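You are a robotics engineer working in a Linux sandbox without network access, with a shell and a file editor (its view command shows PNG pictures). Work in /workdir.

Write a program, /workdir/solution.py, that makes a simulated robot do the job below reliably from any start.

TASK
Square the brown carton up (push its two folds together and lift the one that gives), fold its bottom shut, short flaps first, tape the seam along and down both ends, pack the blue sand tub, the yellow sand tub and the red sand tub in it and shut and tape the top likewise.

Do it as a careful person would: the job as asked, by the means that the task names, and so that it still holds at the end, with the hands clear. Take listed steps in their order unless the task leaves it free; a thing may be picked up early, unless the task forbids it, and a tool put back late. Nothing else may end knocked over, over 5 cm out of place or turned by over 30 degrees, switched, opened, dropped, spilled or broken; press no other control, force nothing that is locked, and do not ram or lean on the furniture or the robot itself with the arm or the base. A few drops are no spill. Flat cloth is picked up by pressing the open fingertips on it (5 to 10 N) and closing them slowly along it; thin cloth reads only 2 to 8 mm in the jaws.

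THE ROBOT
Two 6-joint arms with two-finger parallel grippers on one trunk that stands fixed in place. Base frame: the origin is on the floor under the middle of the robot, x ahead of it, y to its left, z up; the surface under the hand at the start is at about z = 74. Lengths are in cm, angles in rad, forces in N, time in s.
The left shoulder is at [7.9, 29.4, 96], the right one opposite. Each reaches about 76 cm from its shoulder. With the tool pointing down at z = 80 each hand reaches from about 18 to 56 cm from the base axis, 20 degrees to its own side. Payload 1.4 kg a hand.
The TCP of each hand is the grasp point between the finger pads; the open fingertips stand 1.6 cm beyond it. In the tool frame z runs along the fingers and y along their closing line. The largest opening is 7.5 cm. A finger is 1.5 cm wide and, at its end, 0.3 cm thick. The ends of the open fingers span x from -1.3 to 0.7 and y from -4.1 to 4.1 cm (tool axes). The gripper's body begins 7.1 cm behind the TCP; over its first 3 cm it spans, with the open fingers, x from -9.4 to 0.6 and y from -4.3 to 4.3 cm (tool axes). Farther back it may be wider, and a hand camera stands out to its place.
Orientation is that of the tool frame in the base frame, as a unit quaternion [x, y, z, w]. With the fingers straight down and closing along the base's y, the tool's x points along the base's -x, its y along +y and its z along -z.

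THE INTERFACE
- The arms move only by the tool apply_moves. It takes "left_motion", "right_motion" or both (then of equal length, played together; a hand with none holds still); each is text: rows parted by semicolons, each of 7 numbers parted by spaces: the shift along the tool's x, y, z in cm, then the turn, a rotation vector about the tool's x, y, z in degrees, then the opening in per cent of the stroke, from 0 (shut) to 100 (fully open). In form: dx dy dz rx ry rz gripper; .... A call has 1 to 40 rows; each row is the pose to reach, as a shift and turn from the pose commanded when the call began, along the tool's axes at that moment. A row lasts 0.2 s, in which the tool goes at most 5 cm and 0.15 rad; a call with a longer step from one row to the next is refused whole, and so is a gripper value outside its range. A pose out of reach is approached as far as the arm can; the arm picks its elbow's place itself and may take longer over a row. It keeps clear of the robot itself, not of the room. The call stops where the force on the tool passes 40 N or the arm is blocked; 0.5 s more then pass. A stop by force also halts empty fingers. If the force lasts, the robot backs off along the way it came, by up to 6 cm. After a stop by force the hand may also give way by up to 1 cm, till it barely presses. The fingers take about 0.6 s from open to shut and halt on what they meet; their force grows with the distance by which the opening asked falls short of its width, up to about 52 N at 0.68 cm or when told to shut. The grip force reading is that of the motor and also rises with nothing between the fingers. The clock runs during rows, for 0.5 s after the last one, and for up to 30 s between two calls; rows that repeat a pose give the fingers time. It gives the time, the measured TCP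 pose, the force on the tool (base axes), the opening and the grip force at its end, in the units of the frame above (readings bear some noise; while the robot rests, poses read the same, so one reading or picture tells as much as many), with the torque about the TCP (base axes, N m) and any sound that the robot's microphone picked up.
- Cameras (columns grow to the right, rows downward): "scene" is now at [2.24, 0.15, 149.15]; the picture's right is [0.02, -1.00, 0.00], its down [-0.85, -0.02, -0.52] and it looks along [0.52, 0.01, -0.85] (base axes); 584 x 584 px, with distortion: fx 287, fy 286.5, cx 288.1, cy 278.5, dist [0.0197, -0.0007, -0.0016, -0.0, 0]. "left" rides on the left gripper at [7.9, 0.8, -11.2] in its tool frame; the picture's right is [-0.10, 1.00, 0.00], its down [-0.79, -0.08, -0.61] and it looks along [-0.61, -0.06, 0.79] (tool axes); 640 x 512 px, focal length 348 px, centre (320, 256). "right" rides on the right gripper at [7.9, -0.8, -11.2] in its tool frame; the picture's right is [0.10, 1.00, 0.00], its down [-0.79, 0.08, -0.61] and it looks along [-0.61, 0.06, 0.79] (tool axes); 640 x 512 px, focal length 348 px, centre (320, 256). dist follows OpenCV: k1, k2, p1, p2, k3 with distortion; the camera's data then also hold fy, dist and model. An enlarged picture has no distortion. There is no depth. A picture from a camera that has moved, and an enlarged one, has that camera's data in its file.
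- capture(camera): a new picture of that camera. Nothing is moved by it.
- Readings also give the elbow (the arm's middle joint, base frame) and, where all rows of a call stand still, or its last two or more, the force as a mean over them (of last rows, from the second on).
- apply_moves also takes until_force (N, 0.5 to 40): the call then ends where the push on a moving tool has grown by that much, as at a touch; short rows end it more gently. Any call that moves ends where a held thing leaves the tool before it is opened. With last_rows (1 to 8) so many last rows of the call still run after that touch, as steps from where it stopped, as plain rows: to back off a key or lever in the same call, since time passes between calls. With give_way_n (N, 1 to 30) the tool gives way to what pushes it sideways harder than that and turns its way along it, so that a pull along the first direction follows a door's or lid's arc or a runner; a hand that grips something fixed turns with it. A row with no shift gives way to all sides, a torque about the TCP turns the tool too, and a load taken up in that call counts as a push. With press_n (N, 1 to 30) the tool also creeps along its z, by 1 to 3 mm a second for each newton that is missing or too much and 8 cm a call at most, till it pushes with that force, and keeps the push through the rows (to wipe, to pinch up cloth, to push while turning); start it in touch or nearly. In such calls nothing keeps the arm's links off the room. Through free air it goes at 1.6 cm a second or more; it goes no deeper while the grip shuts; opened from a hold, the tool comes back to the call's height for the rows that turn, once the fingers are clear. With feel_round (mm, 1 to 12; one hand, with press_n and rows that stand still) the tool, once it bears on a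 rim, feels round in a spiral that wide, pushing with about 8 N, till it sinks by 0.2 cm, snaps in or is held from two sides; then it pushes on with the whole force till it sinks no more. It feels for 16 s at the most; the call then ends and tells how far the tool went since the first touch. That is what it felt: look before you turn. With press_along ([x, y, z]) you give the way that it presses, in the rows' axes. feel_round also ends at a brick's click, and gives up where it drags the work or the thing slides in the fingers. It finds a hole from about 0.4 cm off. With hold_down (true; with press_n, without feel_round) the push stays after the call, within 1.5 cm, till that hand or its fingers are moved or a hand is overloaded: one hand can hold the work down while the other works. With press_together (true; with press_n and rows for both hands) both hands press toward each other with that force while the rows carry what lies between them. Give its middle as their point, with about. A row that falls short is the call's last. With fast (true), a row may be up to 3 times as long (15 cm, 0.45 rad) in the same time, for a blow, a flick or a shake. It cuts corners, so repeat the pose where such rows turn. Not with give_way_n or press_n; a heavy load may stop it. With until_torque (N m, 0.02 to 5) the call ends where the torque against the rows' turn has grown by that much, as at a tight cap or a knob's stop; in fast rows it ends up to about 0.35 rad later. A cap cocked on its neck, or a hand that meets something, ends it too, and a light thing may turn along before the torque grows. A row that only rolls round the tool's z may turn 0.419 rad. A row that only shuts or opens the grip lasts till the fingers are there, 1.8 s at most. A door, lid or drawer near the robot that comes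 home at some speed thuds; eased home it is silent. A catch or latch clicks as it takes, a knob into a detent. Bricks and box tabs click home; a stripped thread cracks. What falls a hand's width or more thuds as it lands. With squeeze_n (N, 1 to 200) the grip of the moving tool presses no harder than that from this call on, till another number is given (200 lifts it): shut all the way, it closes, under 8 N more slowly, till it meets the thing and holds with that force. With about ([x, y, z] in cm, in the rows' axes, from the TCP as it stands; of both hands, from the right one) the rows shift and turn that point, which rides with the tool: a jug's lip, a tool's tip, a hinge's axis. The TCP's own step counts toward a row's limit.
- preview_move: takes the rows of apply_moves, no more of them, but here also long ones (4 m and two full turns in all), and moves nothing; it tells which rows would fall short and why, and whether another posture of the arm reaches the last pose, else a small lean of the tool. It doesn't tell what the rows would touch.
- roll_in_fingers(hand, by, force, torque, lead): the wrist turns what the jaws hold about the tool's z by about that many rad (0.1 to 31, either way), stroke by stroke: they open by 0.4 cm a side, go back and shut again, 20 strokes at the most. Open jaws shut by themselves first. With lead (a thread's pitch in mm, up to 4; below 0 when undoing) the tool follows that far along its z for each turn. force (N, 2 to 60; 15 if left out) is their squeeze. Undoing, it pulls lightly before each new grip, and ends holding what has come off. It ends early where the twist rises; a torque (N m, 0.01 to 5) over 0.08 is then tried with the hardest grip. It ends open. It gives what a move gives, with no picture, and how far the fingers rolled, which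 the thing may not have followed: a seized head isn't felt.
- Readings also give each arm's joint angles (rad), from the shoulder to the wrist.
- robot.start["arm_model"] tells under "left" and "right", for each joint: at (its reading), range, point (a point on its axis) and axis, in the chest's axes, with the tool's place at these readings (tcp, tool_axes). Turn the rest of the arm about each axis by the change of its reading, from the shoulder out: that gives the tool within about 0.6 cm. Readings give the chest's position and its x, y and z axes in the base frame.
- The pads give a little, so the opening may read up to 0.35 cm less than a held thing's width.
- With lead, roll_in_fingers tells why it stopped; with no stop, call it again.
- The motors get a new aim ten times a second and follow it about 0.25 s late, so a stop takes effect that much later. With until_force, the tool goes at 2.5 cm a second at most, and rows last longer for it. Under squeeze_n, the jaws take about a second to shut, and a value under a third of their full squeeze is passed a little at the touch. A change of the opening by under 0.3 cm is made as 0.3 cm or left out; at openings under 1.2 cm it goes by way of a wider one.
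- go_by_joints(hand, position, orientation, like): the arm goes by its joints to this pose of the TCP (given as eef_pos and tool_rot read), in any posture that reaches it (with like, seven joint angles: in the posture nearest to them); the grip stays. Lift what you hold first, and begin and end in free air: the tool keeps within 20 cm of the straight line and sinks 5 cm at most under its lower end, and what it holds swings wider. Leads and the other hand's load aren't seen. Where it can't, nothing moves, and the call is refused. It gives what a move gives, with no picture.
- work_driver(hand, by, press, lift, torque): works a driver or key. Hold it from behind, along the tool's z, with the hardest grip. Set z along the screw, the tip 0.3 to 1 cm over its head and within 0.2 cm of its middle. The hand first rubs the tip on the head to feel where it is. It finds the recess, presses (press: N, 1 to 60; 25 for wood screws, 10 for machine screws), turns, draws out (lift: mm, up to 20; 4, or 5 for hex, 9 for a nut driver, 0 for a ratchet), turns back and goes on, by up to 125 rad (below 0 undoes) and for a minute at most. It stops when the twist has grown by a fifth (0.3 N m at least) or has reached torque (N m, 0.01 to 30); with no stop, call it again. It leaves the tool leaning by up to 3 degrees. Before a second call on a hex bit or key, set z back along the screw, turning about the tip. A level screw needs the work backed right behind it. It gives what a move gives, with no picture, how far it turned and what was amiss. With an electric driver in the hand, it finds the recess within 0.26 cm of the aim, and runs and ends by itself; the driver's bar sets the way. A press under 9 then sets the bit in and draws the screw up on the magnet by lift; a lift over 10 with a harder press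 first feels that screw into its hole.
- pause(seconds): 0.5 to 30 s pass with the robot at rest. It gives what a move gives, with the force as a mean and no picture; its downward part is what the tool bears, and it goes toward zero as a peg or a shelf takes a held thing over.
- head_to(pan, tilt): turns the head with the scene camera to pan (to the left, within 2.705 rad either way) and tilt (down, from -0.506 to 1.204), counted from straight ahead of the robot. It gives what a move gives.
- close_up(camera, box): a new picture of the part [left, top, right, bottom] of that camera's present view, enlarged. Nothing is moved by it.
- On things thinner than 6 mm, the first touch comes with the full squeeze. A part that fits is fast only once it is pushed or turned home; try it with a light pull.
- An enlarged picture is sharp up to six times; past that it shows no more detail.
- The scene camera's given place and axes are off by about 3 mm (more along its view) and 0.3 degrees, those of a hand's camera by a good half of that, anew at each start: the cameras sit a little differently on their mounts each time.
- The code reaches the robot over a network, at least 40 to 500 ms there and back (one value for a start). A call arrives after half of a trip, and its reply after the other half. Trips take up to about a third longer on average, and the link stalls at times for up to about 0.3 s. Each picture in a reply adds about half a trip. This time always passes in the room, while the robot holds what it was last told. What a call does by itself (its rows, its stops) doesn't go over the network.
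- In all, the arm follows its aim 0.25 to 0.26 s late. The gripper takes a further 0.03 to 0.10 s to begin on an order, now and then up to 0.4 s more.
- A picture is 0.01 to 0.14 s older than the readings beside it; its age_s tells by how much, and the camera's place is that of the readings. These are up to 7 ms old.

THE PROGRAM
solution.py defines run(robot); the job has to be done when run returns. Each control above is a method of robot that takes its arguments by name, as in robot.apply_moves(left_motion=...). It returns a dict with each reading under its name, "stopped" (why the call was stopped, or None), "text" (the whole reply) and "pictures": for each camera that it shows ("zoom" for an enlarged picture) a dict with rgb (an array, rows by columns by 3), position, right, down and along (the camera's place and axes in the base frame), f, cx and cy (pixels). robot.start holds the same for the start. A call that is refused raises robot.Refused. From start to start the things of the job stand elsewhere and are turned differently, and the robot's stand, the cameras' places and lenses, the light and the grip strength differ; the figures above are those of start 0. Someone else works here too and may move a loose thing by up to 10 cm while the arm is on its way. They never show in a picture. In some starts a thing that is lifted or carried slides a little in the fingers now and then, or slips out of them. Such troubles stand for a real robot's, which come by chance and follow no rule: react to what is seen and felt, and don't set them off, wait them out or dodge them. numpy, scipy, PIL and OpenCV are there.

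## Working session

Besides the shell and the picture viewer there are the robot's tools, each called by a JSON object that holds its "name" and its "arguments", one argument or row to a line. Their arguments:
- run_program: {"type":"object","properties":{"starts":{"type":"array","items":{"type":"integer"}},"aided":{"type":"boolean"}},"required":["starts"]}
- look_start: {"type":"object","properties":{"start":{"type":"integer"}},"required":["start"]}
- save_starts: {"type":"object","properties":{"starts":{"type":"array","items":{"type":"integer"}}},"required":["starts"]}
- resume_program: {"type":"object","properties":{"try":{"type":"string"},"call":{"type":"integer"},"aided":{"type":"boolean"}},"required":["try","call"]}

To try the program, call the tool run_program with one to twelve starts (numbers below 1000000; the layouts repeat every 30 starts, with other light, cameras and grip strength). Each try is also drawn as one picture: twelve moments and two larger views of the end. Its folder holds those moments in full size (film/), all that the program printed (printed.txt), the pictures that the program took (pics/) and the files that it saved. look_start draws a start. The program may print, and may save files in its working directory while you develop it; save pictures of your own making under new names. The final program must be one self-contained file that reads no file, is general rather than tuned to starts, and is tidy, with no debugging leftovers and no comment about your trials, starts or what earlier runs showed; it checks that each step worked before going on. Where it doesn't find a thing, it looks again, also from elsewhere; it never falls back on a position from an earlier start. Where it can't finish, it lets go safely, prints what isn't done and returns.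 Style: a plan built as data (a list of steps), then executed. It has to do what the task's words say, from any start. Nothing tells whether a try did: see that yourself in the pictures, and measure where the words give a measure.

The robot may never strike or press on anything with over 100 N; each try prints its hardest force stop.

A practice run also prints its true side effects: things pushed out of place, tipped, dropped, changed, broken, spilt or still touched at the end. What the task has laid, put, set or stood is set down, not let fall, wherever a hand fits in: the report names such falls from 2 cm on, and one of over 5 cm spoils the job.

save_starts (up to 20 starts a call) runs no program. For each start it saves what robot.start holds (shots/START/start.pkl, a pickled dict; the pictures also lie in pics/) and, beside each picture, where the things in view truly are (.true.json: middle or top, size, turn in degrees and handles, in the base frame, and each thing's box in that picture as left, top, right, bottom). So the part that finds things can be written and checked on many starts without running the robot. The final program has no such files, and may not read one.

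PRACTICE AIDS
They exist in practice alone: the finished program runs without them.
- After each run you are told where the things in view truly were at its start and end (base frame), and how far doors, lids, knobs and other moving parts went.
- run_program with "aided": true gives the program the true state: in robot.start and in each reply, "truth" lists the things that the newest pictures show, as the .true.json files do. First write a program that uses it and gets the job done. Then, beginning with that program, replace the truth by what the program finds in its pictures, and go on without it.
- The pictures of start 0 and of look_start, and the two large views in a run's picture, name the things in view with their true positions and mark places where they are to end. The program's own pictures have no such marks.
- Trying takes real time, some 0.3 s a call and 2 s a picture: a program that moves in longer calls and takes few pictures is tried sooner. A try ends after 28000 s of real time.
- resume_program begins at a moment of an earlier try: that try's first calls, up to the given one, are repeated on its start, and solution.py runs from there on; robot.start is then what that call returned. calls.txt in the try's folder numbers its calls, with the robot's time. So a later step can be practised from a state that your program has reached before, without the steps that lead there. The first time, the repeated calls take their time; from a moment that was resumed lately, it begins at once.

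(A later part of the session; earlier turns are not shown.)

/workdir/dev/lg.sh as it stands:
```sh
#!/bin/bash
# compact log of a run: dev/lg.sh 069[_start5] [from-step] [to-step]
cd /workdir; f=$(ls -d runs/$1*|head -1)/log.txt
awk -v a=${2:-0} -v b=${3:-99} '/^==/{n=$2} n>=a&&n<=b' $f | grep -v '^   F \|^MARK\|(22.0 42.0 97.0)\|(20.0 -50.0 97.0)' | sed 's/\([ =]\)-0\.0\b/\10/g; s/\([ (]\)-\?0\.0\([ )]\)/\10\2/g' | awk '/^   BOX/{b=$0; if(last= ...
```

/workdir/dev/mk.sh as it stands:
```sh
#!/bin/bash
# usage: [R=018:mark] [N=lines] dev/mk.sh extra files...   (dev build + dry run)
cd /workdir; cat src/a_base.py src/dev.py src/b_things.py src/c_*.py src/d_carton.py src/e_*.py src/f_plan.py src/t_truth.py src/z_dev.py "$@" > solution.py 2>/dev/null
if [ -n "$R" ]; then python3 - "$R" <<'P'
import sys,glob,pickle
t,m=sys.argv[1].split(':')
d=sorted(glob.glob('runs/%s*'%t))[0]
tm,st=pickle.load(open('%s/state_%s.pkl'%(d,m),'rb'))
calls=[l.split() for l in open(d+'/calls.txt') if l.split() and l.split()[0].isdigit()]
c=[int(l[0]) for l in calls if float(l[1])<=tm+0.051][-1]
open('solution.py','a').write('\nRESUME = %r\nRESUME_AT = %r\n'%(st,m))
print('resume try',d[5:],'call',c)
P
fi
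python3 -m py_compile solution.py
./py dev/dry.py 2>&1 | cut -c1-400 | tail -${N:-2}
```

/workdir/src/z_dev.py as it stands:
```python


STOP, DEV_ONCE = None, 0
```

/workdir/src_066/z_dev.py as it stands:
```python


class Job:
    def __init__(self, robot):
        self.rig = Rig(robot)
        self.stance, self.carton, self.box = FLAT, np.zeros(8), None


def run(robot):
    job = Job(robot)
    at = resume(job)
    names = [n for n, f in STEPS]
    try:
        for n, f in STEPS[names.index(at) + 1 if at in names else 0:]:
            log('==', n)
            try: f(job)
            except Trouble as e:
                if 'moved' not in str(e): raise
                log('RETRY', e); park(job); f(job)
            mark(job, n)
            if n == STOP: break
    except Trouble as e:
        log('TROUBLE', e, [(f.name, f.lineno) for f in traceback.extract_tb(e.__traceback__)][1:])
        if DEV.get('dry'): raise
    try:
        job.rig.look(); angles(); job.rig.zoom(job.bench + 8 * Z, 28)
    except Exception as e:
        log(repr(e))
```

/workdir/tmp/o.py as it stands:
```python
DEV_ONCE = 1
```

```bash
cd /workdir; dev/lg.sh 070
```

```text
== 11 turn the carton for taping its bottom
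t538 l (39.8 -3.9 91.2) e(0 0.2 0.3) w0.0 
t541 r (40.8 -36.3 91.5) e(0.1 -0.1 0.1) w0.0 
   CONFIRM (0 0 -0.1 0) misfit 0.04 gain 0.00
t545 l (41.1 -9.8 87.6) e(0.1 0.2 0.4) F(0.5 -5.0 0)lag(-0.2 -1.9 1.4) w0.0 r (43.5 -32.7 87.6) e(0.2 -0.4 0.1) F(-0.5 5.0 0)lag(-1.4 2.7 -0.1) w0.0 
   WALLS [11.7 12. ]
t546 l (41.0 -9.6 87.6) e(0.1 0 0.4) F(0.5 -5.0 0)lag(-0.2 -1.7 1.4) w0.0 r (43.5 -33.2 87.6) e(0.1 0 0.1) F(-0.5 5.0 0)lag(-1.2 2.4 -0.1) w0.0 
t549 l (38.0 -13.6 87.6) e(0.1 0 0.6) F(3.3 -3.8 0)lag(1.4 -1.3 2.4) w0.0 r (53.6 -31.5 87.6) e(0.1 -0.1 -0.1) F(-3.3 3.8 0)lag(-1.7 2.1 0) w0.0 
   CARTON (48.4 -20.1 86.6) yaw 134 roll 0 pitch 180 a 87
t551 l (33.6 -9.5 91.2) e(0 -0.2 0.3) w0.0 r (52.9 -36.5 90.8) e(0.1 0.2 -0.3) w0.0 
   BOX bottom up (48.1 -20.4 134.5 87.5 44.0 48.0 88.0 88.0) misfit 0.04 err (-0.3 -0.3 0) yaw 0.2 skew 88
   ANG Bbf=47 Bw=92 fbf=46 ftf=1 lbf=89 ltf=0 lw=88 rbf=91 rtf=-0 rw=88 [42.7, -25.2, 86.6] -46.0 90
== 12 tape the bottom
   GUN 53.1 -45.0 yaw 53.5 misfit 0.14
   SEEN red tape gun (51.6 -48.6) err (-0.2 -0.6) 1.5
t573 r (47.8 -56.4 83.4) e(0.2 -0.3 0.1) w6.0 
   HAND gun 2.0 0.1400000000000002
t575 r (48.8 -54.9 76.6) e(0.3 -0.3 0.4) w6.0 
t576 r (48.8 -54.9 76.6) e(0.2 -0.1 0.2) w2.2 
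t578 r (48.8 -54.9 80.6) e(0.4 0.1 0) w2.2 
t586 l (44.9 -17.2 99.7) e(-0.4 -0.1 0.6) w7.5 
   CONFIRM (0 0.0 -0.1 -0.2) misfit 0.06 gain 0.00
t588 l (44.9 -17.2 95.9) e(0 -0.1 0.7) w7.5 
t591 l (44.9 -17.2 92.3) e(-1.1 0.5 -0.4) F(0 0.0 -13.0)lag(-2.9 4.6 -10.1) w3.0 
   ANG Bbf=90 Btf=1 Bw=93 fbf=90 ftf=1 lbf=90 ltf=0 lw=87 rbf=91 rtf=-0 rw=88 [42.5, -25.4, 86.6] -45.0 90
   BOX bottom up (47.8 -20.5 135.1 87.3 90.0 90.0 90.0 90.0) misfit 0.04 err (-0.3 -0.2 0) yaw 0.3 skew 87
   ANG Bbf=90 Btf=1 Bw=93 fbf=90 ftf=1 lbf=90 ltf=0 lw=87 rbf=91 rtf=-0 rw=87 [42.5, -25.4, 86.6] -45.0 90
t600 r (59.8 -32.4 90.0) e(0.2 0.5 0.4) w2.2 
   ROLLER (0.4 -0.2 0.7) misfit 0.14
   GUN true-model s 0.2 n -0.1 z 0.1 73.0 91
t604 (-3.0 -5.0) -> s -3.18 z -4.93 n 0.19 
t605 (-1.8 -5.0 0 2.5) -> s -1.39 z -4.99 n 0.04 
t606 (-1.4 -5.0 0 3.8) -> s -1.24 z -4.97 n 0.10 rip
t608 (-1.2 -2.0 0 3.8) -> s -1.25 z -1.98 n -0.20 rip
t609 (-1.2 -1.5 0 3.8) -> s -1.21 z -1.46 n -0.11 rip
t610 (-1.2 -1.1 0 3.8) -> s -1.19 z -0.84 n -0.16 
t610 (-1.2 -0.7 0 3.8) -> s -0.81 z -0.03 n -0.08 
t612 (-1.2 -0.3 0 3.8) -> s -0.21 z 0.66 n 0.18 rip
t613 (0.8 0.5 0 0.0 6.0) -> s 2.63 z 0.66 n -0.06 
t616 (7.3 0.7 0 0.5 6.0) -> s 6.64 z 0.67 n 0.06 rip
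t619 l (43.5 -15.8 95.3) e(0 0.0 0.6) w0.0 
t621 l (47.6 -11.5 95.2) e(-0.2 -0.1 0.9) w0.0 
t622 l (47.6 -11.5 91.7) e(-0.1 0 0.8) w0.0 
t625 l (47.5 -11.5 92.5) e(-0.2 -0.1 -0.6) F(0 0.0 -12.0)lag(-1.8 2.8 -8.4) w0.0 
   ANG Bbf=90 Btf=1 Bw=93 fbf=90 ftf=1 lbf=90 ltf=0 lw=87 rbf=91 rtf=-0 rw=87 [42.5, -25.4, 86.6] -45.0 90
t626 (11.1 0.7 -18.3 0.3 6.0) -> s 10.99 z 0.71 n -0.12 rip
t628 (15.4 0.7 -36.7 0.3 6.0) -> s 15.22 z 0.78 n -0.06 rip
t630 (19.7 0.8 -55.0 0.3 6.0) -> s 19.57 z 0.69 n 0.11 rip
   ANG Bbf=90 Btf=1 Bw=93 fbf=90 ftf=1 lbf=90 ltf=0 lw=87 rbf=91 rtf=-0 rw=87 [42.5, -25.4, 86.6] -45.0 90
   GUN true-model s 0.6 n -0.2 z 0.1 -43.0 90
t632 (20.2 0.7 -55.0 0 4.5) -> s 19.90 z 0.74 n 0.02 
t633 (20.7 0.7 -55.0 0 4.5) -> s 20.30 z 0.76 n -0.15 
t634 (21.2 0.7 -55.0 0 4.5) -> s 20.61 z 0.73 n -0.20 
t635 (21.7 0.7 -55.0 0 4.5) -> s 21.04 z 0.73 n -0.14 rip
t636 (22.2 0.7 -55.0 0 4.5) -> s 21.54 z 0.75 n -0.17 
t636 (22.7 0.7 -55.0 0 4.5) -> s 22.13 z 0.76 n -0.17 
t638 (23.2 0.7 -55.0 0 4.5) -> s 23.85 z -1.51 n -0.76 
t639 (23.9 -1.5 -55.0 -2.5 0) -> s 23.18 z -1.15 n -0.23 
t641 (23.2 -1.5 -55.0 -3.8 0) -> s 23.06 z -1.24 n 0.07 rip
t642 (23.1 -5.2 -55.0 -3.8) -> s 23.09 z -4.64 n 0.29 rip
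   ANG Bbf=90 Btf=1 Bw=93 fbf=90 ftf=1 lbf=90 ltf=0 lw=87 rbf=91 rtf=-0 rw=87 [42.6, -25.4, 86.6] -45.0 90
   GUN true-model s 1.0 n 0 z -0.1 -41.0 92
t644 (23.1 -5.2 -46.0 -3.8) -> s 23.03 z -4.86 n 0.35 
t645 (23.1 -5.2 -41.0 -3.8) -> s 22.28 z -4.95 n -0.13 snap
t646 (24.6 -5.2 -46.0) -> s 24.48 z -5.46 n 0.06 
t649 l (49.6 -9.4 95.5) e(-0.3 -0.1 0.8) w0.0 
t657 (26.1 2.7 -46.0) -> s 25.94 z 2.79 n 0.15 
t666 r (51.5 -54.2 97.3) e(0.1 -0.3 0.5) w2.2 
t668 r (48.6 -54.6 82.3) e(0.3 0.1 0.4) w2.2 
t670 r (48.6 -54.6 77.8) e(0.3 0 0.5) w2.2 
t673 r (48.6 -54.8 76.9) e(0.1 -0.1 0.3) w6.0 
t675 r (47.6 -56.0 84.0) e(0.1 0.1 -0.6) w6.0 
   BOX bottom up (48.9 -20.4 140.3 87.3 90.0 90.0 90.0 90.0) misfit 0.05 err (-0.3 -0.3 0) yaw 0.1 skew 88
   ANG Bbf=90 Btf=1 Bw=93 fbf=90 ftf=1 lbf=90 ltf=0 lw=87 rbf=91 rtf=-0 rw=87 [44.1, -25.8, 86.6] -40.0 90
   COVER 77 73 75 74 75 72 74 74 73 72 71 72 72 71 73 72 72 72 70 69 70 71 69 71 72 73 70 70 70 70
   COVER 36 30 33 32 30 29 29 27 28 28 27 27 28 29 28 27 26 26 28 28 27 26 26 25 25
== 13 turn the carton back
t691 l (33.2 -12.0 91.2) e(-0.1 0.1 0.3) w0.0 
t697 r (56.0 -35.1 90.8) e(0.3 -0.2 0.2) w0.0 
   CONFIRM (-0.1 0.1 0.2 0.6) misfit 0.06 gain 0.00
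t701 l (38.1 -15.3 87.6) e(-0.2 -0.1 0.6) F(3.8 -3.2 0)lag(2.0 -0.9 2.2) w0.0 r (55.9 -30.1 87.6) e(0.4 -0.2 0.1) F(-3.8 3.2 0)lag(-2.0 1.9 -0.2) w0.0 
   WALLS [11.7 12. ]
t702 l (38.1 -15.3 87.6) e(-0.2 -0.2 0.6) F(3.8 -3.2 0)lag(1.9 -0.8 2.2) w0.0 r (56.2 -30.4 87.6) e(0.1 0 0.5) F(-3.8 3.2 0)lag(-1.6 1.7 -0.5) w0.0 
t706 l (41.6 -9.3 87.6) e(-0.2 0 0.4) F(0.6 -5.0 0)lag(0.1 -1.7 1.4) w0.0 r (44.5 -32.8 87.6) e(0.2 -0.1 0.1) F(-0.6 5.0 0)lag(-1.4 2.5 -0.1) w0.0 
   CARTON (47.9 -19.6 86.7) yaw 103 roll 0 pitch 180 a 87
t708 l (40.3 -3.4 91.2) e(0.1 -0.1 0.2) w0.0 r (41.8 -36.4 91.5) e(-0.1 0 -0.2) w0.0 
   BOX bottom up (47.6 -19.9 103.5 86.9 90.0 90.0 90.0 90.0) misfit 0.05 err (-0.2 -0.2 0) yaw 0.2 skew 87
   ANG Bbf=90 Btf=0 Bw=93 fbf=90 ftf=1 lbf=90 ltf=0 lw=87 rbf=91 rtf=-0 rw=87 [40.3, -21.1, 86.6] -77.0 90
== 14 lay the carton down
t727 l (38.1 -3.8 87.6) e(0.3 -0.2 0.7) w0.0 
t730 r (45.6 -37.8 88.2) e(0.2 -0.2 -0.1) w0.0 
   CONFIRM (0 0.0 0 0.2) misfit 0.04 gain 0.00
t734 l (42.0 -9.3 85.5) e(0 0.0 0.5) F(1.2 -4.9 0)lag(-0.5 -1.9 1.7) w0.0 r (47.4 -31.8 85.5) e(0.1 0.1 -0.1) F(-1.2 4.9 0)lag(-1.5 2.1 0.2) w0.0 
   WALLS [11.6 11.4]
t735 l (42.0 -9.3 85.5) e(0 0 0.5) F(1.2 -4.9 0)lag(-0.5 -1.9 1.7) w0.0 r (47.4 -31.7 85.5) e(0.1 0 -0.1) F(-1.2 4.9 0)lag(-1.5 2.2 0.2) w0.0 
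t737 l (46.0 -8.3 88.3) e(-0.1 -0.1 -0.2) F(1.2 -4.9 0)lag(-0.5 -1.8 2.3) w0.0 r (51.4 -30.7 88.3) e(-0.1 0 0) F(-1.2 4.9 0)lag(-1.2 2.5 0.2) w0.0 
   CARTON (51.8 -18.8 88.4) yaw 104 roll -1 pitch -166 a 87
t740 l (38.3 -8.9 88.8) e(0.1 0 0.1) F(0 -5.0 0)lag(-0.9 -1.6 1.8) w0.0 r (38.3 -31.9 88.8) e(-0.1 0.2 -0.1) F(0 5.0 0)lag(-1.0 1.9 0.4) w0.0 
   CARTON (41.6 -20.2 88.5) yaw 90 roll -0 pitch -161 a 87
t742 l (41.7 -8.9 89.0) e(-0.2 0 0.5) F(0 -5.0 0)lag(-0.7 -1.6 1.2) w0.0 r (41.7 -31.9 89.0) e(0.2 0.1 0.3) F(0 5.0 0)lag(-1.1 2.1 0) w0.0 
   CARTON (45.0 -20.2 88.8) yaw 92 roll 0 pitch -151 a 87
t743 l (45.3 -8.9 89.1) e(0.1 0 0.5) F(0 -5.0 0)lag(-1.0 -1.8 1.1) w0.0 r (45.3 -31.9 89.1) e(0.2 0.2 0.5) F(0 5.0 0)lag(-1.1 2.1 -0.1) w0.0 
   CARTON (48.5 -20.1 88.3) yaw 91 roll 0 pitch -137 a 87
t745 l (48.6 -8.9 88.5) e(0.1 0 0.6) F(0 -5.0 0)lag(-1.1 -1.8 0.9) w0.0 r (48.6 -31.9 88.5) e(0.4 0.2 0.7) F(0 5.0 0)lag(-1.3 2.2 -0.3) w0.0 
   CARTON (51.5 -20.1 87.3) yaw 92 roll 1 pitch -125 a 87
t746 l (51.6 -8.9 87.2) e(-0.1 0 0.5) F(0 -5.0 0)lag(-0.9 -2.0 1.0) w0.0 r (51.6 -31.9 87.2) e(-0.3 0.1 -0.1) F(0 5.0 0)lag(-0.5 2.4 0.6) w0.0 
   CARTON (53.2 -20.3 83.7) yaw 89 roll 0 pitch -96 a 87
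t748 l (50.0 -8.9 85.2) e(0.4 0 0.3) F(0 -5.0 0)lag(-1.3 -2.0 1.2) w0.0 r (50.0 -31.9 85.2) e(0.3 0.2 0.2) F(0 5.0 0)lag(-1.1 2.3 0.2) w0.0 
   CARTON (51.9 -20.2 81.8) yaw 89 roll 0 pitch -90 a 87
t750 l (48.2 -2.6 87.8) e(0 -0.4 0.3) w0.0 r (47.7 -37.3 88.5) e(0 -0.1 -0.4) w0.0 
   BOX lying with its bottom shut (51.6 -20.9 89.3 92.7 0 0.0 0 0.0) misfit 0.03 0.05 err (-0.1 -0.3 0) yaw 0.3 skew 87
   ANG Bbf=90 Btf=1 Bw=93 fbf=90 ftf=1 lbf=90 ltf=0 lw=87 rbf=90 rtf=-0 rw=87 [51.8, -19.9, 89.5] -91.0 180
== 15 stand the carton upright
t768 r (37.0 -25.4 93.5) e(0.1 -0.3 -0.2) w7.5 
   CONFIRM (0 0 -0.1 0.8) misfit 0.04 gain 0.00
t770 r (41.8 -25.4 92.3) e(0.1 0 -0.3) w7.5 
t772 r (41.8 -25.4 92.3) e(1.1 0.1 1.6) w0.2 
t775 r (41.6 -26.1 99.6) e(-0.2 -0.1 -0.3) w0.2 
t779 r (51.9 -24.8 89.4) e(-0.1 -0.1 1.0) w0.2 
t780 r (51.9 -24.8 89.4) e(0.1 -0.1 0.5) w4.5 
t781 r (49.4 -25.1 94.9) e(0.2 0.2 -0.3) w4.5 
   BOX upright (45.4 -20.5 95.5 91.8 0 0.0 0 0.0) misfit 0.03 0.04 err (-0.2 -0.4 0.2) yaw 0.4 skew 87
   ANG Bbf=90 Btf=1 Bw=93 fbf=90 ftf=8 lbf=90 ltf=0 lw=87 rbf=90 rtf=-0 rw=87 [53.2, -19.1, 79.2] -85.0 90
== 16 spread the long top flaps
t797 l (35.1 -15.0 96.3) e(-0.1 0.2 0.3) w3.8 
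   CONFIRM (0 0.0 0.3 0.1) misfit 0.07 gain 0.00
t799 l (37.1 -14.8 90.4) e(-0.1 0 0.6) w3.8 
t801 l (37.1 -14.8 90.4) e(0 0.1 0.7) w0.2 
t807 r (48.5 -15.7 94.1) e(0 0.1 0.3) w0.0 
t808 r (49.6 -15.6 90.3) e(0.1 0 0.3) w0.0 
t812 l (33.7 -15.1 89.4) e(-0.1 -0.4 0.6) F(-3.7 -0.4 -2.6)lag(-2.4 0.6 -3.8) w0.2 r (55.5 -15.0 89.7) e(-0.2 -0.1 0.3) F(4.2 0.4 -2.9)lag(2.0 -0.5 -0.4) w0.0 
   ANG Bbf=90 Btf=-35 Bw=93 fbf=90 ftf=-20 lbf=90 ltf=0 lw=87 rbf=90 rtf=-0 rw=87 [54.0, -19.1, 79.2] -84.0 90
t815 l (36.3 -14.8 90.4) e(0.2 -0.1 0.8) w0.2 r (48.5 -15.7 94.1) e(0 -0.2 -0.1) w0.0 
t817 l (35.2 -14.9 95.3) e(0.1 -0.1 0.2) w3.8 
   BOX upright (45.7 -20.7 95.5 92.6 -12.0 -4.0 0 0.0) misfit 0.03 err (-0.2 -0.4 0.1) yaw 0.3 skew 87
   ANG Bbf=90 Btf=-11 Bw=93 fbf=90 ftf=-5 lbf=90 ltf=0 lw=87 rbf=90 rtf=-0 rw=87 [53.6, -19.3, 79.2] -85.0 90
== 17 pack the blue tub
   SEEN yellow sand tub (52.1 4.1) err (-0.2 -0.2)
   SEEN red sand tub (58.0 11.8) err (-0.5 -0.2)
   SEEN blue sand tub (49.2 13.5) err (-0.3 -0.2)
   direct blue -1
   pass blue left (49.2 13.5 78.6) (38.2 0 78.2)
t842 l (49.2 13.5 83.6) e(0.1 0.3 0.5) w7.5 
   HAND blue (-0.4 0.9 0)
t844 l (48.8 14.4 77.6) e(0.1 -0.2 0.7) w7.5 
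t846 l (48.8 14.4 77.6) e(0.1 -0.2 0.6) w5.0 
t848 l (48.8 14.4 83.6) e(-0.2 -0.1 -0.1) w5.0 
t852 l (38.2 0 82.2) e(0.2 -0.1 0.2) w5.0 
t853 l (38.2 0 76.9) e(0.2 -0.3 1.0) w5.0 
t855 l (38.2 0 76.9) e(0 0 0.4) w7.5 
t856 l (38.2 0 83.2) e(0.1 0 0) w7.5 
   SEEN blue sand tub (38.8 -0.5) err (-0.3 -0.3)
   direct blue 2.373826880475924
t873 r (34.4 -0.6 86.3) e(0 -0.3 0.3) w7.5 
t874 r (38.8 -0.5 83.2) e(0.1 -0.3 0.2) w7.5 
   HAND blue (0.3 0 0.0)
t876 r (39.1 -0.5 77.2) e(0.2 -0.1 0.3) w7.5 
t878 r (39.1 -0.5 77.2) e(0.2 0 0.2) w5.0 
t879 r (39.1 -0.5 83.2) e(0.1 -0.3 -0.7) w5.0 
t885 r (46.3 -22.8 97.9) e(0.2 -0.1 -0.2) w5.0 
   CONFIRM (0 -0.1 0 -0.3) misfit 0.05 gain 0.00
t890 r (46.1 -20.1 80.4) e(0.3 0 0.2) w5.0 
t891 r (46.1 -20.5 77.6) e(0.2 0.2 0.1) w5.0 
   CARTON (45.9 -20.3 79.3) yaw 95 roll 0 pitch 0 a 87
t893 r (46.1 -20.5 77.6) e(0.3 0.3 0.1) w6.6 
t896 r (46.3 -22.8 97.9) e(0.1 -0.1 -0.2) w6.6 
   TUB [46.6, -20.1, 76.5] 0
   BOX upright (45.8 -20.7 95.3 92.8 -12.0 -4.0 0 0.0) misfit 0.04 err (-0.2 -0.4 0.1) yaw 0.2 skew 87
   ANG Bbf=90 Btf=-11 Bw=93 fbf=90 ftf=-5 lbf=90 ltf=0 lw=87 rbf=90 rtf=-0 rw=87 [53.6, -19.3, 79.2] -85.0 90
   PACKED blue 8.3
== 18 pack the yellow tub
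   SEEN red sand tub (58.0 11.8) err (-0.5 -0.2)
   SEEN yellow sand tub (52.1 4.1) err (-0.2 -0.2)
   direct yellow 3
t915 r (45.4 5.9 87.9) e(0.3 -0.1 0.2) w7.5 
t917 r (52.1 4.1 83.6) e(0.5 0.1 0.3) w7.5 
   HAND yellow (0 0.0 0)
t919 r (52.1 4.2 77.6) e(0.4 0.1 0.4) w7.5 
t921 r (52.1 4.2 77.6) e(0.3 0.2 0.4) w5.0 
t922 r (52.1 4.2 83.6) e(0.1 0 -0.3) w5.0 
t927 r (44.4 -16.8 97.9) e(0.2 0 -0.3) w5.0 
   CONFIRM (0 0 -0.1 -0.5) misfit 0.05 gain 0.00
t931 r (44.1 -14.1 80.4) e(0.1 -0.1 0.3) w5.0 
t933 r (44.1 -14.1 77.6) e(0.3 0 0.3) w5.0 
   CARTON (45.9 -20.3 79.3) yaw 95 roll 0 pitch 0 a 87
t934 r (44.1 -14.1 77.6) e(0.4 -0.1 0.3) w6.6 
t938 r (44.4 -16.8 97.9) e(0.3 0 -0.3) w6.6 
   TUB [44.6, -14.0, 76.8] 0
   BOX upright (45.8 -20.7 95.4 92.6 -12.0 -4.0 0 0.0) misfit 0.03 err (-0.2 -0.4 0.1) yaw 0.3 skew 87
   ANG Bbf=90 Btf=-11 Bw=93 fbf=90 ftf=-5 lbf=90 ltf=0 lw=87 rbf=90 rtf=-0 rw=87 [53.6, -19.3, 79.2] -85.0 90
   PACKED yellow 4.3
== 19 pack the red tub
   SEEN red sand tub (58.0 11.8) err (-0.5 -0.2)
   direct red -1
   pass red left (58.0 11.8 78.6) (38.2 0 78.2)
t956 l (58.0 11.8 83.6) e(0 0.1 0.9) w7.5 
   HAND red (-0.1 0.6 0)
t958 l (57.9 12.4 77.6) e(0.2 -0.3 1.0) w7.5 
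t960 l (57.9 12.4 77.6) e(0.2 -0.3 0.9) w5.0 
t961 l (57.9 12.4 83.6) e(-0.2 -0.2 0) w5.0 
t965 l (38.2 0 82.2) e(-0.1 0 -0.1) w5.0 
t967 l (38.2 0 76.9) e(0.3 -0.3 1.3) w5.0 
t968 l (38.2 0 76.9) e(0.2 -0.3 1.1) w7.5 
t970 l (38.2 0 83.2) e(0 0 0.1) w7.5 
   SEEN red sand tub (38.8 -0.6) err (-0.2 -0.4)
   direct red 3
t986 r (45.1 -7.4 101.3) e(0.2 0.1 0.1) w7.5 
t989 r (38.8 -0.6 83.2) e(-0.1 -0.1 0.3) w7.5 
   HAND red (-0.3 0.2 0)
t991 r (38.5 -0.5 77.2) e(0.2 0 0.2) w7.5 
t993 r (38.5 -0.5 77.2) e(0.2 0 0.1) w5.0 
t995 r (38.5 -0.5 83.2) e(0.1 -0.1 -0.1) w0.0 stopped in row 4 (right hand): the held thing left the tool; the commanded pose is now the measured one
TROUBLE a move was stopped: stopped in row 4 (right hand): the held thing left the tool; the commanded pose is now the measured one [('pack', 1701), ('fetch_tub', 1690), ('take_tub', 1628), ('move', 318), ('play', 394)]
   ANG Bbf=90 Btf=-11 Bw=93 fbf=90 ftf=-5 lbf=90 ltf=0 lw=87 rbf=90 rtf=-0 rw=87 [53.6, -19.3, 79.2] -85.0 90
t997 r (38.4 -0.7 82.8) e(0.2 0.1 0.3) w0.0 
t998 r (38.4 -0.7 85.3) e(0 -0.2 -0.3) w0.0 
t1007 r (26.4 -49.8 96.9) e(0.2 0.1 -0.4) w0.0 
   BOX upright (45.8 -20.7 95.5 92.7 -12.0 -4.0 0 0.0) misfit 0.04 err (-0.2 -0.4 0.1) yaw 0.3 skew 87
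   ANG Bbf=90 Btf=-11 Bw=93 fbf=90 ftf=-5 lbf=90 ltf=0 lw=87 rbf=90 rtf=-0 rw=87 [53.6, -19.3, 79.2] -85.0 90
   PACKED red 0.0
   SEEN red sand tub (38.4 -1.2) err (-0.3 -0.4)
FAILED 19 pack the red tub
```

```bash
cd /workdir && ls runs/070_start28/pics | grep -v json | sed -n '1,200p' | tr '\n' ' '; ls runs/070_start28/*.jpg | tr '\n' ' '; cat dev/mont.py
```

```text
282_scene.png 283_scene.png 284_zoom.png 287_zoom.png 295_scene.png 296_zoom.png 297_scene.png 298_zoom.png 299_scene.png 300_zoom.png 302_right.png 307_zoom.png 310_scene.png 311_zoom.png 314_zoom.png 333_zoom.png 344_zoom.png 360_scene.png 361_zoom.png 362_zoom.png 363_scene.png 364_zoom.png 367_zoom.png 374_scene.png 375_zoom.png 376_scene.png 377_zoom.png 380_zoom.png 394_scene.png 395_zoom.png 396_scene.png 397_zoom.png 399_zoom.png 407_scene.png 408_zoom.png 409_scene.png 410_zoom.png 412_zoom.png 423_scene.png 424_zoom.png 425_scene.png 426_zoom.png 427_scene.png 428_scene.png 429_scene.png 431_left.png 440_scene.png 443_right.png 448_zoom.png 454_scene.png 455_zoom.png 456_zoom.png 457_scene.png 458_zoom.png 459_scene.png 460_scene.png 463_right.png 468_zoom.png 474_scene.png 475_zoom.png 476_zoom.png 477_scene.png 478_zoom.png 479_scene.png 481_left.png 490_scene.png 493_right.png 497_zoom.png 502_scene.png 503_zoom.png 504_zoom.png 505_scene.png runs/070_start28/box_0529.jpg runs/070_start28/box_0563.jpg runs/070_start28/box_0591.jpg runs/070_start28/box_0679.jpg runs/070_start28/box_0716.jpg runs/070_start28/box_0759.jpg runs/070_start28/box_0786.jpg runs/070_start28/box_0830.jpg runs/070_start28/box_0901.jpg runs/070_start28/box_0943.jpg runs/070_start28/box_1008.jpg runs/070_start28/gun_0563.jpg runs/070_start28/roller_0601.jpg import sys
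from PIL import Image, ImageDraw
def mont(files,out,cols=3,w=None,labels=None):
    ims=[Image.open(f).convert('RGB') if isinstance(f,str) else f for f in files]
    if w: ims=[i.resize((w,int(i.height*w/i.width)),Image.LANCZOS) for i in ims]
    W=max(i.width for i in ims);H=max(i.height for i in ims)
    rows=(len(ims)+cols-1)//cols
    o=Image.new('RGB',(W*cols,H*rows))
    for k,i in enumerate(ims):
        o.paste(i,((k%cols)*W,(k//cols)*H))
        t=labels[k] if labels else (files[k][-40:] if isinstance(files[k],str) else str(k))
        d=ImageDraw.Draw(o); d.rectangle([(k%cols)*W,(k//cols)*H,(k%cols)*W+6*len(t)+4,(k//cols)*H+12],fill=(0,0,0)); d.text(((k%cols)*W+2,(k//cols)*H),t,fill=(255,255,0))
    o.save(out)
if __name__=='__main__':
    mont(sys.argv[4:],sys.argv[1],int(sys.argv[2]),int(sys.argv[3]) or None)
```

```bash
cd /workdir/runs/070_start28 && ../../py ../../dev/mont.py /workdir/tmp/m.png 3 430 roller_0601.jpg pics/344_zoom.png pics/362_zoom.png pics/395_zoom.png pics/476_zoom.png pics/493_right.png; cd /workdir; echo 'DEV_ONCE = 2' > tmp/o.py; R=070_start28:18 dev/mk.sh tmp/o.py
```

```text
resume try 070_start28 call 425
The carton is packed and taped.
DRY OK arms gap 1.7 time 324 cpu 4.7
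python3.13: can't open file '/workdir/../../dev/mont.py': [Errno 2] No such file or directory
```

View /workdir/tmp/m.png

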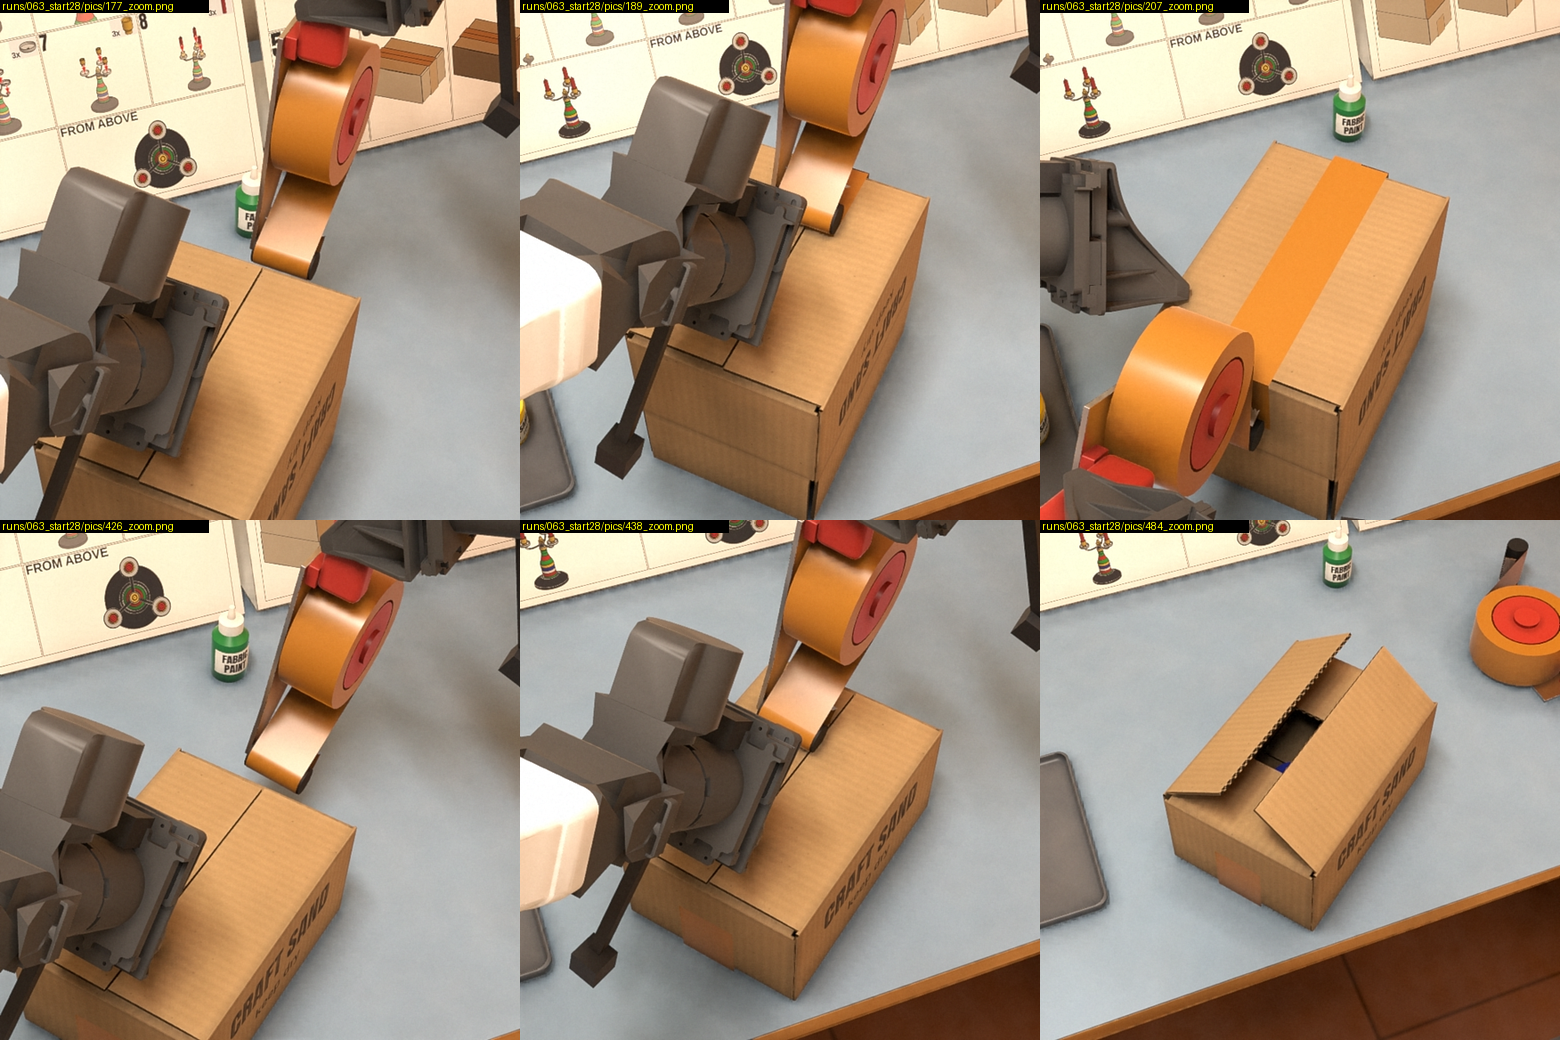

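```bash
cd /workdir && d=runs/070_start28; ./py dev/mont.py tmp/m.png 3 400 $d/roller_0601.jpg $d/pics/344_zoom.png $d/pics/362_zoom.png $d/pics/395_zoom.png $d/pics/476_zoom.png $d/pics/493_right.png; sed -n '424,427p' $d/calls.txt; tail -2 $d/calls.txt
```

```text
424 937.9 s apply_moves
425 943.2 s apply_moves
426 943.5 s capture
427 944.0 s close_up
456 1009.9 s close_up
457 1010.3 s capture
```

View /workdir/tmp/m.png

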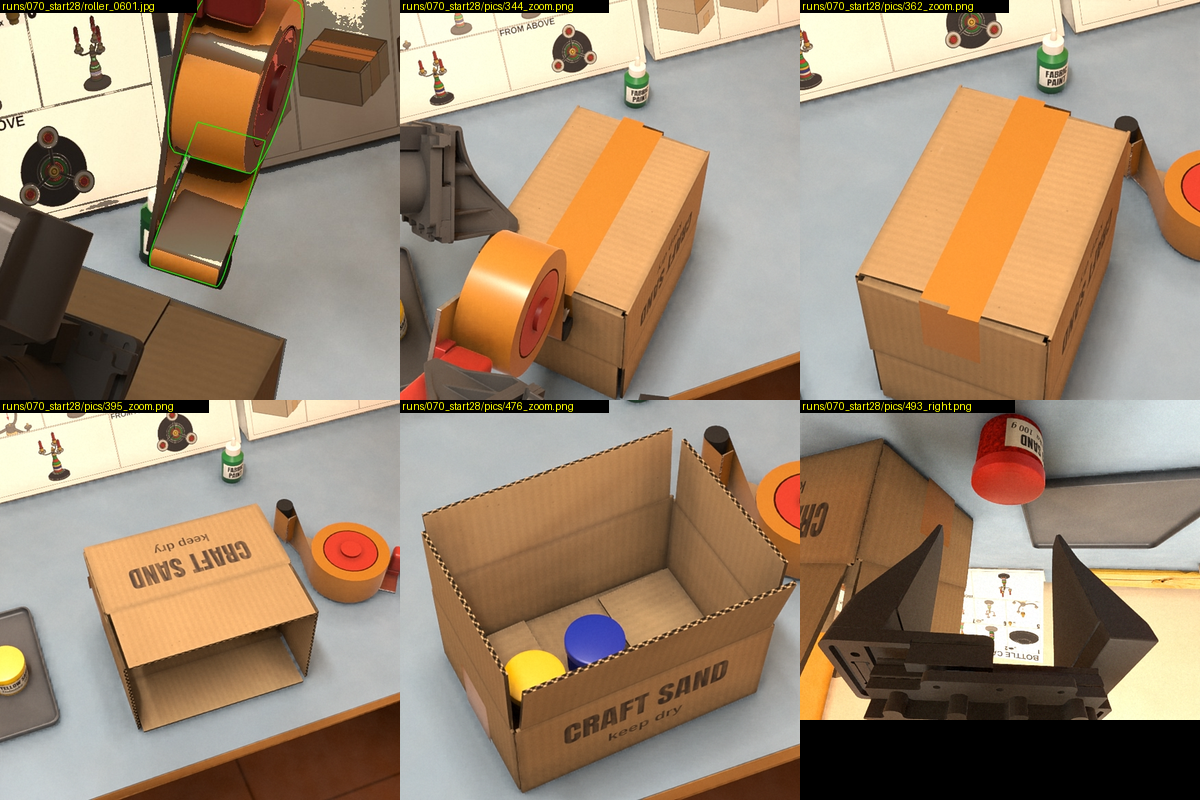

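{"name": "resume_program", "arguments": {
  "try": "070_start28",
  "call": 425,
  "aided": true
}}

```text
start 28: the program crashed; ended at 1231 s after 118 calls; force stops 0; side effects: sand carton back top is still touched; sand carton front top is still touched; tape gun is still touched; picture: runs/071_start28/film.png
truly, at the start (base frame, cm): brown carton middle [51.5, -16.0, 74.2], turned -90.0 degrees; blue sand tub middle [49.5, 13.7, 76.5], turned -109.0 degrees; brown carton inside top [47.0, -16.0, 81.8], turned -90.0 degrees; yellow sand tub middle [52.3, 4.3, 76.5], turned -71.0 degrees; red sand tub middle [58.5, 12.0, 76.5], turned -102.0 degrees; brown carton left bottom flap middle [43.0, -12.5, 74.8], turned to 0.0 degrees (shut 90.0, open 0.0); brown carton front bottom flap middle [42.6, -16.0, 74.2], turned to 0.0 degrees (shut 90.0, open 0.0); brown carton back bottom flap middle [42.6, -31.0, 75.1], turned to 0.0 degrees (shut 90.0, open 0.0); brown carton left wall middle [51.5, -12.5, 74.8], turned to 2.0 degrees (shut 90.0, open 0.0); brown carton back wall middle [51.5, -31.0, 75.1], turned to 178.0 degrees (shut 90.0, open 0.0); brown carton left top flap middle [60.0, -12.5, 74.8], turned to 0.0 degrees (shut 90.0, open 0.0); brown carton front top flap middle [60.4, -16.0, 74.2], turned to 0.0 degrees (shut 90.0, open 0.0); folded yellow t-shirt middle [51.8, 35.8, 77.1], turned -89.0 degrees; folded yellow t-shirt middle [52.9, 35.1, 75.0], turned -91.0 degrees; brown carton back top flap middle [60.4, -31.0, 75.1], turned to 0.0 degrees (shut 90.0, open 0.0); order tray middle [53.5, 9.0, 74.6], turned -90.0 degrees
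truly, at the end (base frame, cm): brown carton middle [54.0, -17.5, 79.2], turned -56.0 degrees; red sand tub middle [50.9, -27.6, 76.8], turned -145.0 degrees; brown carton left top flap middle [43.6, -15.7, 83.9], turned to 90.0 degrees (shut 90.0, open 0.0); brown carton front top flap middle [50.8, -19.6, 84.3], turned to 90.3 degrees (shut 90.0, open 0.0); brown carton back top flap middle [44.5, -24.1, 84.3], turned to 90.3 degrees (shut 90.0, open 0.0); brown carton left wall middle [41.4, -12.6, 79.2], turned to 88.9 degrees (shut 90.0, open 0.0); red tape gun middle [52.2, -47.9, 80.7], turned 55.0 degrees; brown carton left bottom flap middle [43.6, -15.7, 74.5], turned to 89.7 degrees (shut 90.0, open 0.0); brown carton back wall middle [41.4, -26.3, 79.2], turned to 91.1 degrees (shut 90.0, open 0.0); brown carton right top flap middle [51.7, -28.0, 83.9], turned to 90.0 degrees (shut 90.0, open 0.0); brown carton right wall middle [53.9, -31.1, 79.2], turned to 88.9 degrees (shut 90.0, open 0.0); tea towel middle [52.7, -73.9, 76.1], its own corners [[41.5, -74.5, 74.1], [50.6, -78.7, 74.1], [65.5, -76.2, 74.1], [51.2, -76.6, 79.9]], 20% lying open; order tray middle [53.5, 9.0, 74.6], turned -90.0 degrees; green fabric paint middle [78.0, -37.0, 77.9], turned -90.0 degrees; carton leaflet middle [94.4, -64.0, 87.3], turned -90.0 degrees
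truly, parts that move: brown carton left bottom flap turns from 90 (shut) to 0 (open) degrees: 0 at the start, 0 to 90.1 on the way, 89.7 at the end; brown carton front bottom flap turns from 90 (shut) to 0 (open) degrees: 0 at the start, 0 to 90.3 on the way, 90 at the end; brown carton back bottom flap turns from 90 (shut) to 0 (open) degrees: 0 at the start, 0 to 90.3 on the way, 89.9 at the end; brown carton left wall turns from 90 (shut) to 0 (open) degrees: 2 at the start, 2 to 88.9 on the way, 88.9 at the end; brown carton back wall turns from 90 (shut) to 0 (open) degrees: 178 at the start, 91.1 to 178 on the way, 91.1 at the end; brown carton left top flap turns from 90 (shut) to 0 (open) degrees: 0 at the start, 0 to 124 on the way, 90 at the end; brown carton front top flap turns from 90 (shut) to 0 (open) degrees: 0 at the start, -19.1 to 90.3 on the way, 90.3 at the end; brown carton back top flap turns from 90 (shut) to 0 (open) degrees: 0 at the start, -11.1 to 90.3 on the way, 90.3 at the end
~~~~~~^^^^^
  File "solution.py", line 1108, in see_box
    job.stance, job.carton = search(job, find)
                             ~~~~~~^^^^^^^^^^^
  File "solution.py", line 956, in search
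    return find()
  File "solution.py", line 1103, in find
    dev_carton(view, evidence, stance, values, fits.values())  #DEV
    ~~~~~~~~~~^^^^^^^^^^^^^^^^^^^^^^^^^^^^^^^^^^^^^^^^^^^^^^^
  File "solution.py", line 2140, in dev_carton
    t = carton_fit(True)
  File "solution.py", line 2131, in carton_fit
    fit = min((least_squares(res, np.r_[c0, rotvec(turn(Z, yaw) @ turn(X, p)), 60]) for p in (0, -90, 180, 90) for yaw in (-90,)), key=lambda f: f.cost)
  File "solution.py", line 2131, in <genexpr>
    fit = min((least_squares(res, np.r_[c0, rotvec(turn(Z, yaw) @ turn(X, p)), 60]) for p in (0, -90, 180, 90) for yaw in (-90,)), key=lambda f: f.cost)
               ~~~~~~~~~~~~~^^^^^^^^^^^^^^^^^^^^^^^^^^^^^^^^^^^^^^^^^^^^^^^^^^^^^^^
    return func(*args, **kwargs)
    vector_fun = VectorFunction(
        fun_wrapped,
    ...<6 lines>...
        workers=workers
    )
    self._update_fun()
    ~~~~~~~~~~~~~~~~^^
    self.f = self.fun_wrapped(xp_copy(self.x))
             ~~~~~~~~~~~~~~~~^^^^^^^^^^^^^^^^^
    return np.atleast_1d(self.fun(x))
                         ~~~~~~~~^^^
    return self.f(x, *self.args, **self.kwargs)
           ~~~~~~^^^^^^^^^^^^^^^^^^^^^^^^^^^^^^
  File "solution.py", line 2126, in res
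    r += list(P[k][0] - t['centre'])
              ~^^^
KeyError: 'carton leaflet'
```

```bash
cd /workdir; dev/lg.sh 071 | grep -v '^t[0-9]* [lr] ([^F]*w[0-9.]* $'
```

```text
== 19 pack the red tub
   SEEN red sand tub (58.0 11.8) err (-0.5 -0.2)
   direct red -1
   pass red left (58.0 11.8 78.6) (38.2 0 78.2)
   HAND red (-0.5 0.8 0)
   SEEN red sand tub (39.6 -1.1) err (0.1 -0.4)
   direct red 2.3140027380917867
   HAND red (-0.5 0.1 0)
   CONFIRM (0 0 -0.2 -0.1) misfit 0.05 gain 0.00
   CARTON (45.9 -19.7 79.3) yaw 95 roll -0 pitch 0 a 87
   TUB [45.5, -26.5, 76.8] 0
   BOX upright (45.4 -20.3 94.4 92.6 -12.0 -4.0 0 0.0) misfit 0.03 err (-0.2 -0.4 0.1) yaw 0.4 skew 87
   ANG Bbf=90 Btf=-11 Bw=93 fbf=90 ftf=-4 lbf=90 ltf=0 lw=87 rbf=90 rtf=-2 rw=87 [53.3, -19.1, 79.2] -86.0 90
   PACKED red 4.1
== 20 fold the short top flaps
   extras {'left': 0, 'right': 0}
   CONFIRM (0 0.0 0 -0.3) misfit 0.04 gain 0.00
   ANG Bbf=90 Btf=-11 Bw=93 fbf=90 ftf=-4 lbf=90 ltf=123 lw=87 rbf=90 rtf=120 rw=87 [53.3, -19.1, 79.2] -86.0 90
   BOX upright (45.4 -20.1 94.3 91.4 -12.0 -4.0 72.0 72.0) misfit 0.04 err (-0.2 -0.2 0.2) yaw 0.3 skew 87
   ANG Bbf=90 Btf=-11 Bw=93 fbf=90 ftf=-4 lbf=90 ltf=75 lw=87 rbf=90 rtf=72 rw=87 [53.3, -19.1, 79.2] -86.0 90
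== 21 fold the near top flap
   CONFIRM (0 0 0 0.1) misfit 0.05 gain 0.00
t1095 r (43.4 -15.1 83.2) e(0.1 -0.3 -0.4) F(0 0.0 -5.0)lag(-0.3 -0.6 -1.2) w7.5 
   ANG Bbf=90 Btf=-6 Bw=93 fbf=90 ftf=-4 lbf=90 ltf=101 lw=87 rbf=90 rtf=106 rw=87 [53.4, -19.1, 79.2] -86.0 90
t1098 l (40.5 -11.5 89.6) e(0.1 0.1 0.3) F(0 0.0 -2.0)lag(-0.3 0.2 -1.6) w0.2 
   ANG Bbf=90 Btf=31 Bw=93 fbf=90 ftf=-4 lbf=90 ltf=102 lw=87 rbf=90 rtf=106 rw=87 [53.5, -19.2, 79.2] -86.0 90
t1105 l (43.2 -11.3 85.1) e(0.3 0 -0.1) F(0 0.0 -5.0)lag(-0.8 0.3 -2.5) w0.2 
   ANG Bbf=90 Btf=81 Bw=93 fbf=90 ftf=-4 lbf=90 ltf=89 lw=87 rbf=90 rtf=90 rw=87 [53.6, -19.1, 79.2] -86.0 90
   BOX upright (45.7 -20.2 94.3 91.5 44.0 -4.0 88.0 88.0) misfit 0.03 err (-0.2 -0.3 0.2) yaw 0.4 skew 87
   ANG Bbf=90 Btf=46 Bw=93 fbf=90 ftf=-4 lbf=90 ltf=84 lw=87 rbf=90 rtf=89 rw=87 [53.5, -19.1, 79.3] -86.0 90
== 22 fold the far top flap
   CONFIRM (0 0 0.1 0.2) misfit 0.04 gain 0.00
t1147 l (47.9 -10.5 85.0) e(-0.8 -0.4 0.2) F(0 0.0 -5.0)lag(0 1.0 -5.6) w0.2 
   ANG Bbf=90 Btf=45 Bw=91 fbf=90 ftf=81 lbf=90 ltf=89 lw=89 rbf=90 rtf=89 rw=89 [53.9, -19.8, 79.2] -89.0 90
   BOX upright (46.0 -20.7 92.4 90.1 44.0 48.0 88.0 88.0) misfit 0.05 err (-0.3 -0.4 0.2) yaw 0.6 skew 89
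   ANG Bbf=90 Btf=45 Bw=91 fbf=90 ftf=46 lbf=90 ltf=88 lw=89 rbf=90 rtf=88 rw=89 [54.0, -19.9, 79.2] -88.0 90
== 23 lay the gun ready for the top
   GUN 53.3 -44.8 yaw 54.6 misfit 0.16
   SEEN red tape gun (51.8 -48.4) err (-0.2 -0.6) 0.6
   GUN 53.3 -44.8 yaw 54.4 misfit 0.16
   SEEN red tape gun (51.8 -48.4) err (-0.2 -0.6) 0.4
== 24 turn the carton for taping its top
   CONFIRM (0 0.0 -0.1 0.1) misfit 0.06 gain 0.00
t1184 l (42.6 -9.3 80.4) e(0.2 0 0.8) F(0.2 -5.0 0)lag(-0.4 -1.9 1.0) w0.0 r (43.5 -32.3 80.4) e(0.4 -0.6 0.1) F(-0.2 5.0 0)lag(-1.5 2.9 0) w0.0 
   WALLS [11.6 12.1]
t1185 l (42.6 -9.2 80.4) e(0.2 0 0.8) F(0.2 -5.0 0)lag(-0.4 -1.8 1.0) w0.0 r (43.5 -32.9 80.4) e(0.1 -0.1 0.1) F(-0.2 5.0 0)lag(-1.2 2.5 -0.1) w0.0 
t1188 l (38.1 -13.7 80.4) e(0.6 0 0.9) F(3.3 -3.8 0)lag(1.0 -1.5 2.4) w0.0 r (53.7 -31.6 80.4) e(0.1 -0.8 0) F(-3.3 3.8 0)lag(-1.9 2.8 -0.3) w0.0 
   CARTON (47.8 -21.8 79.2) yaw 124 roll 0 pitch -0 a 89
   BOX upright (47.6 -22.3 124.2 90.3 44.0 48.0 88.0 88.0) misfit 0.04 err (-0.2 -0.5 0.1) yaw 0.7 skew 89
   ANG Bbf=90 Btf=45 Bw=91 fbf=90 ftf=46 lbf=90 ltf=88 lw=89 rbf=90 rtf=88 rw=89 [54.1, -17.5, 79.3] -56.0 90
== 25 tape the top
   GUN 53.3 -44.7 yaw 54.6 misfit 0.15
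   SEEN red tape gun (51.9 -48.3) err (-0.1 -0.5) 0.6
   HAND gun 1.8 0.04444444444444468
   CONFIRM (0 0.1 -0.3 0.7) misfit 0.07 gain 0.01
t1230 l (45.1 -18.6 85.0) e(-1.0 0.8 -0.5) F(0 0.0 -13.0)lag(-3.6 5.2 -10.0) w3.0 
   ANG Bbf=90 Btf=90 Bw=91 fbf=90 ftf=90 lbf=90 ltf=90 lw=89 rbf=90 rtf=90 rw=89 [54.0, -17.5, 79.2] -56.0 90
```

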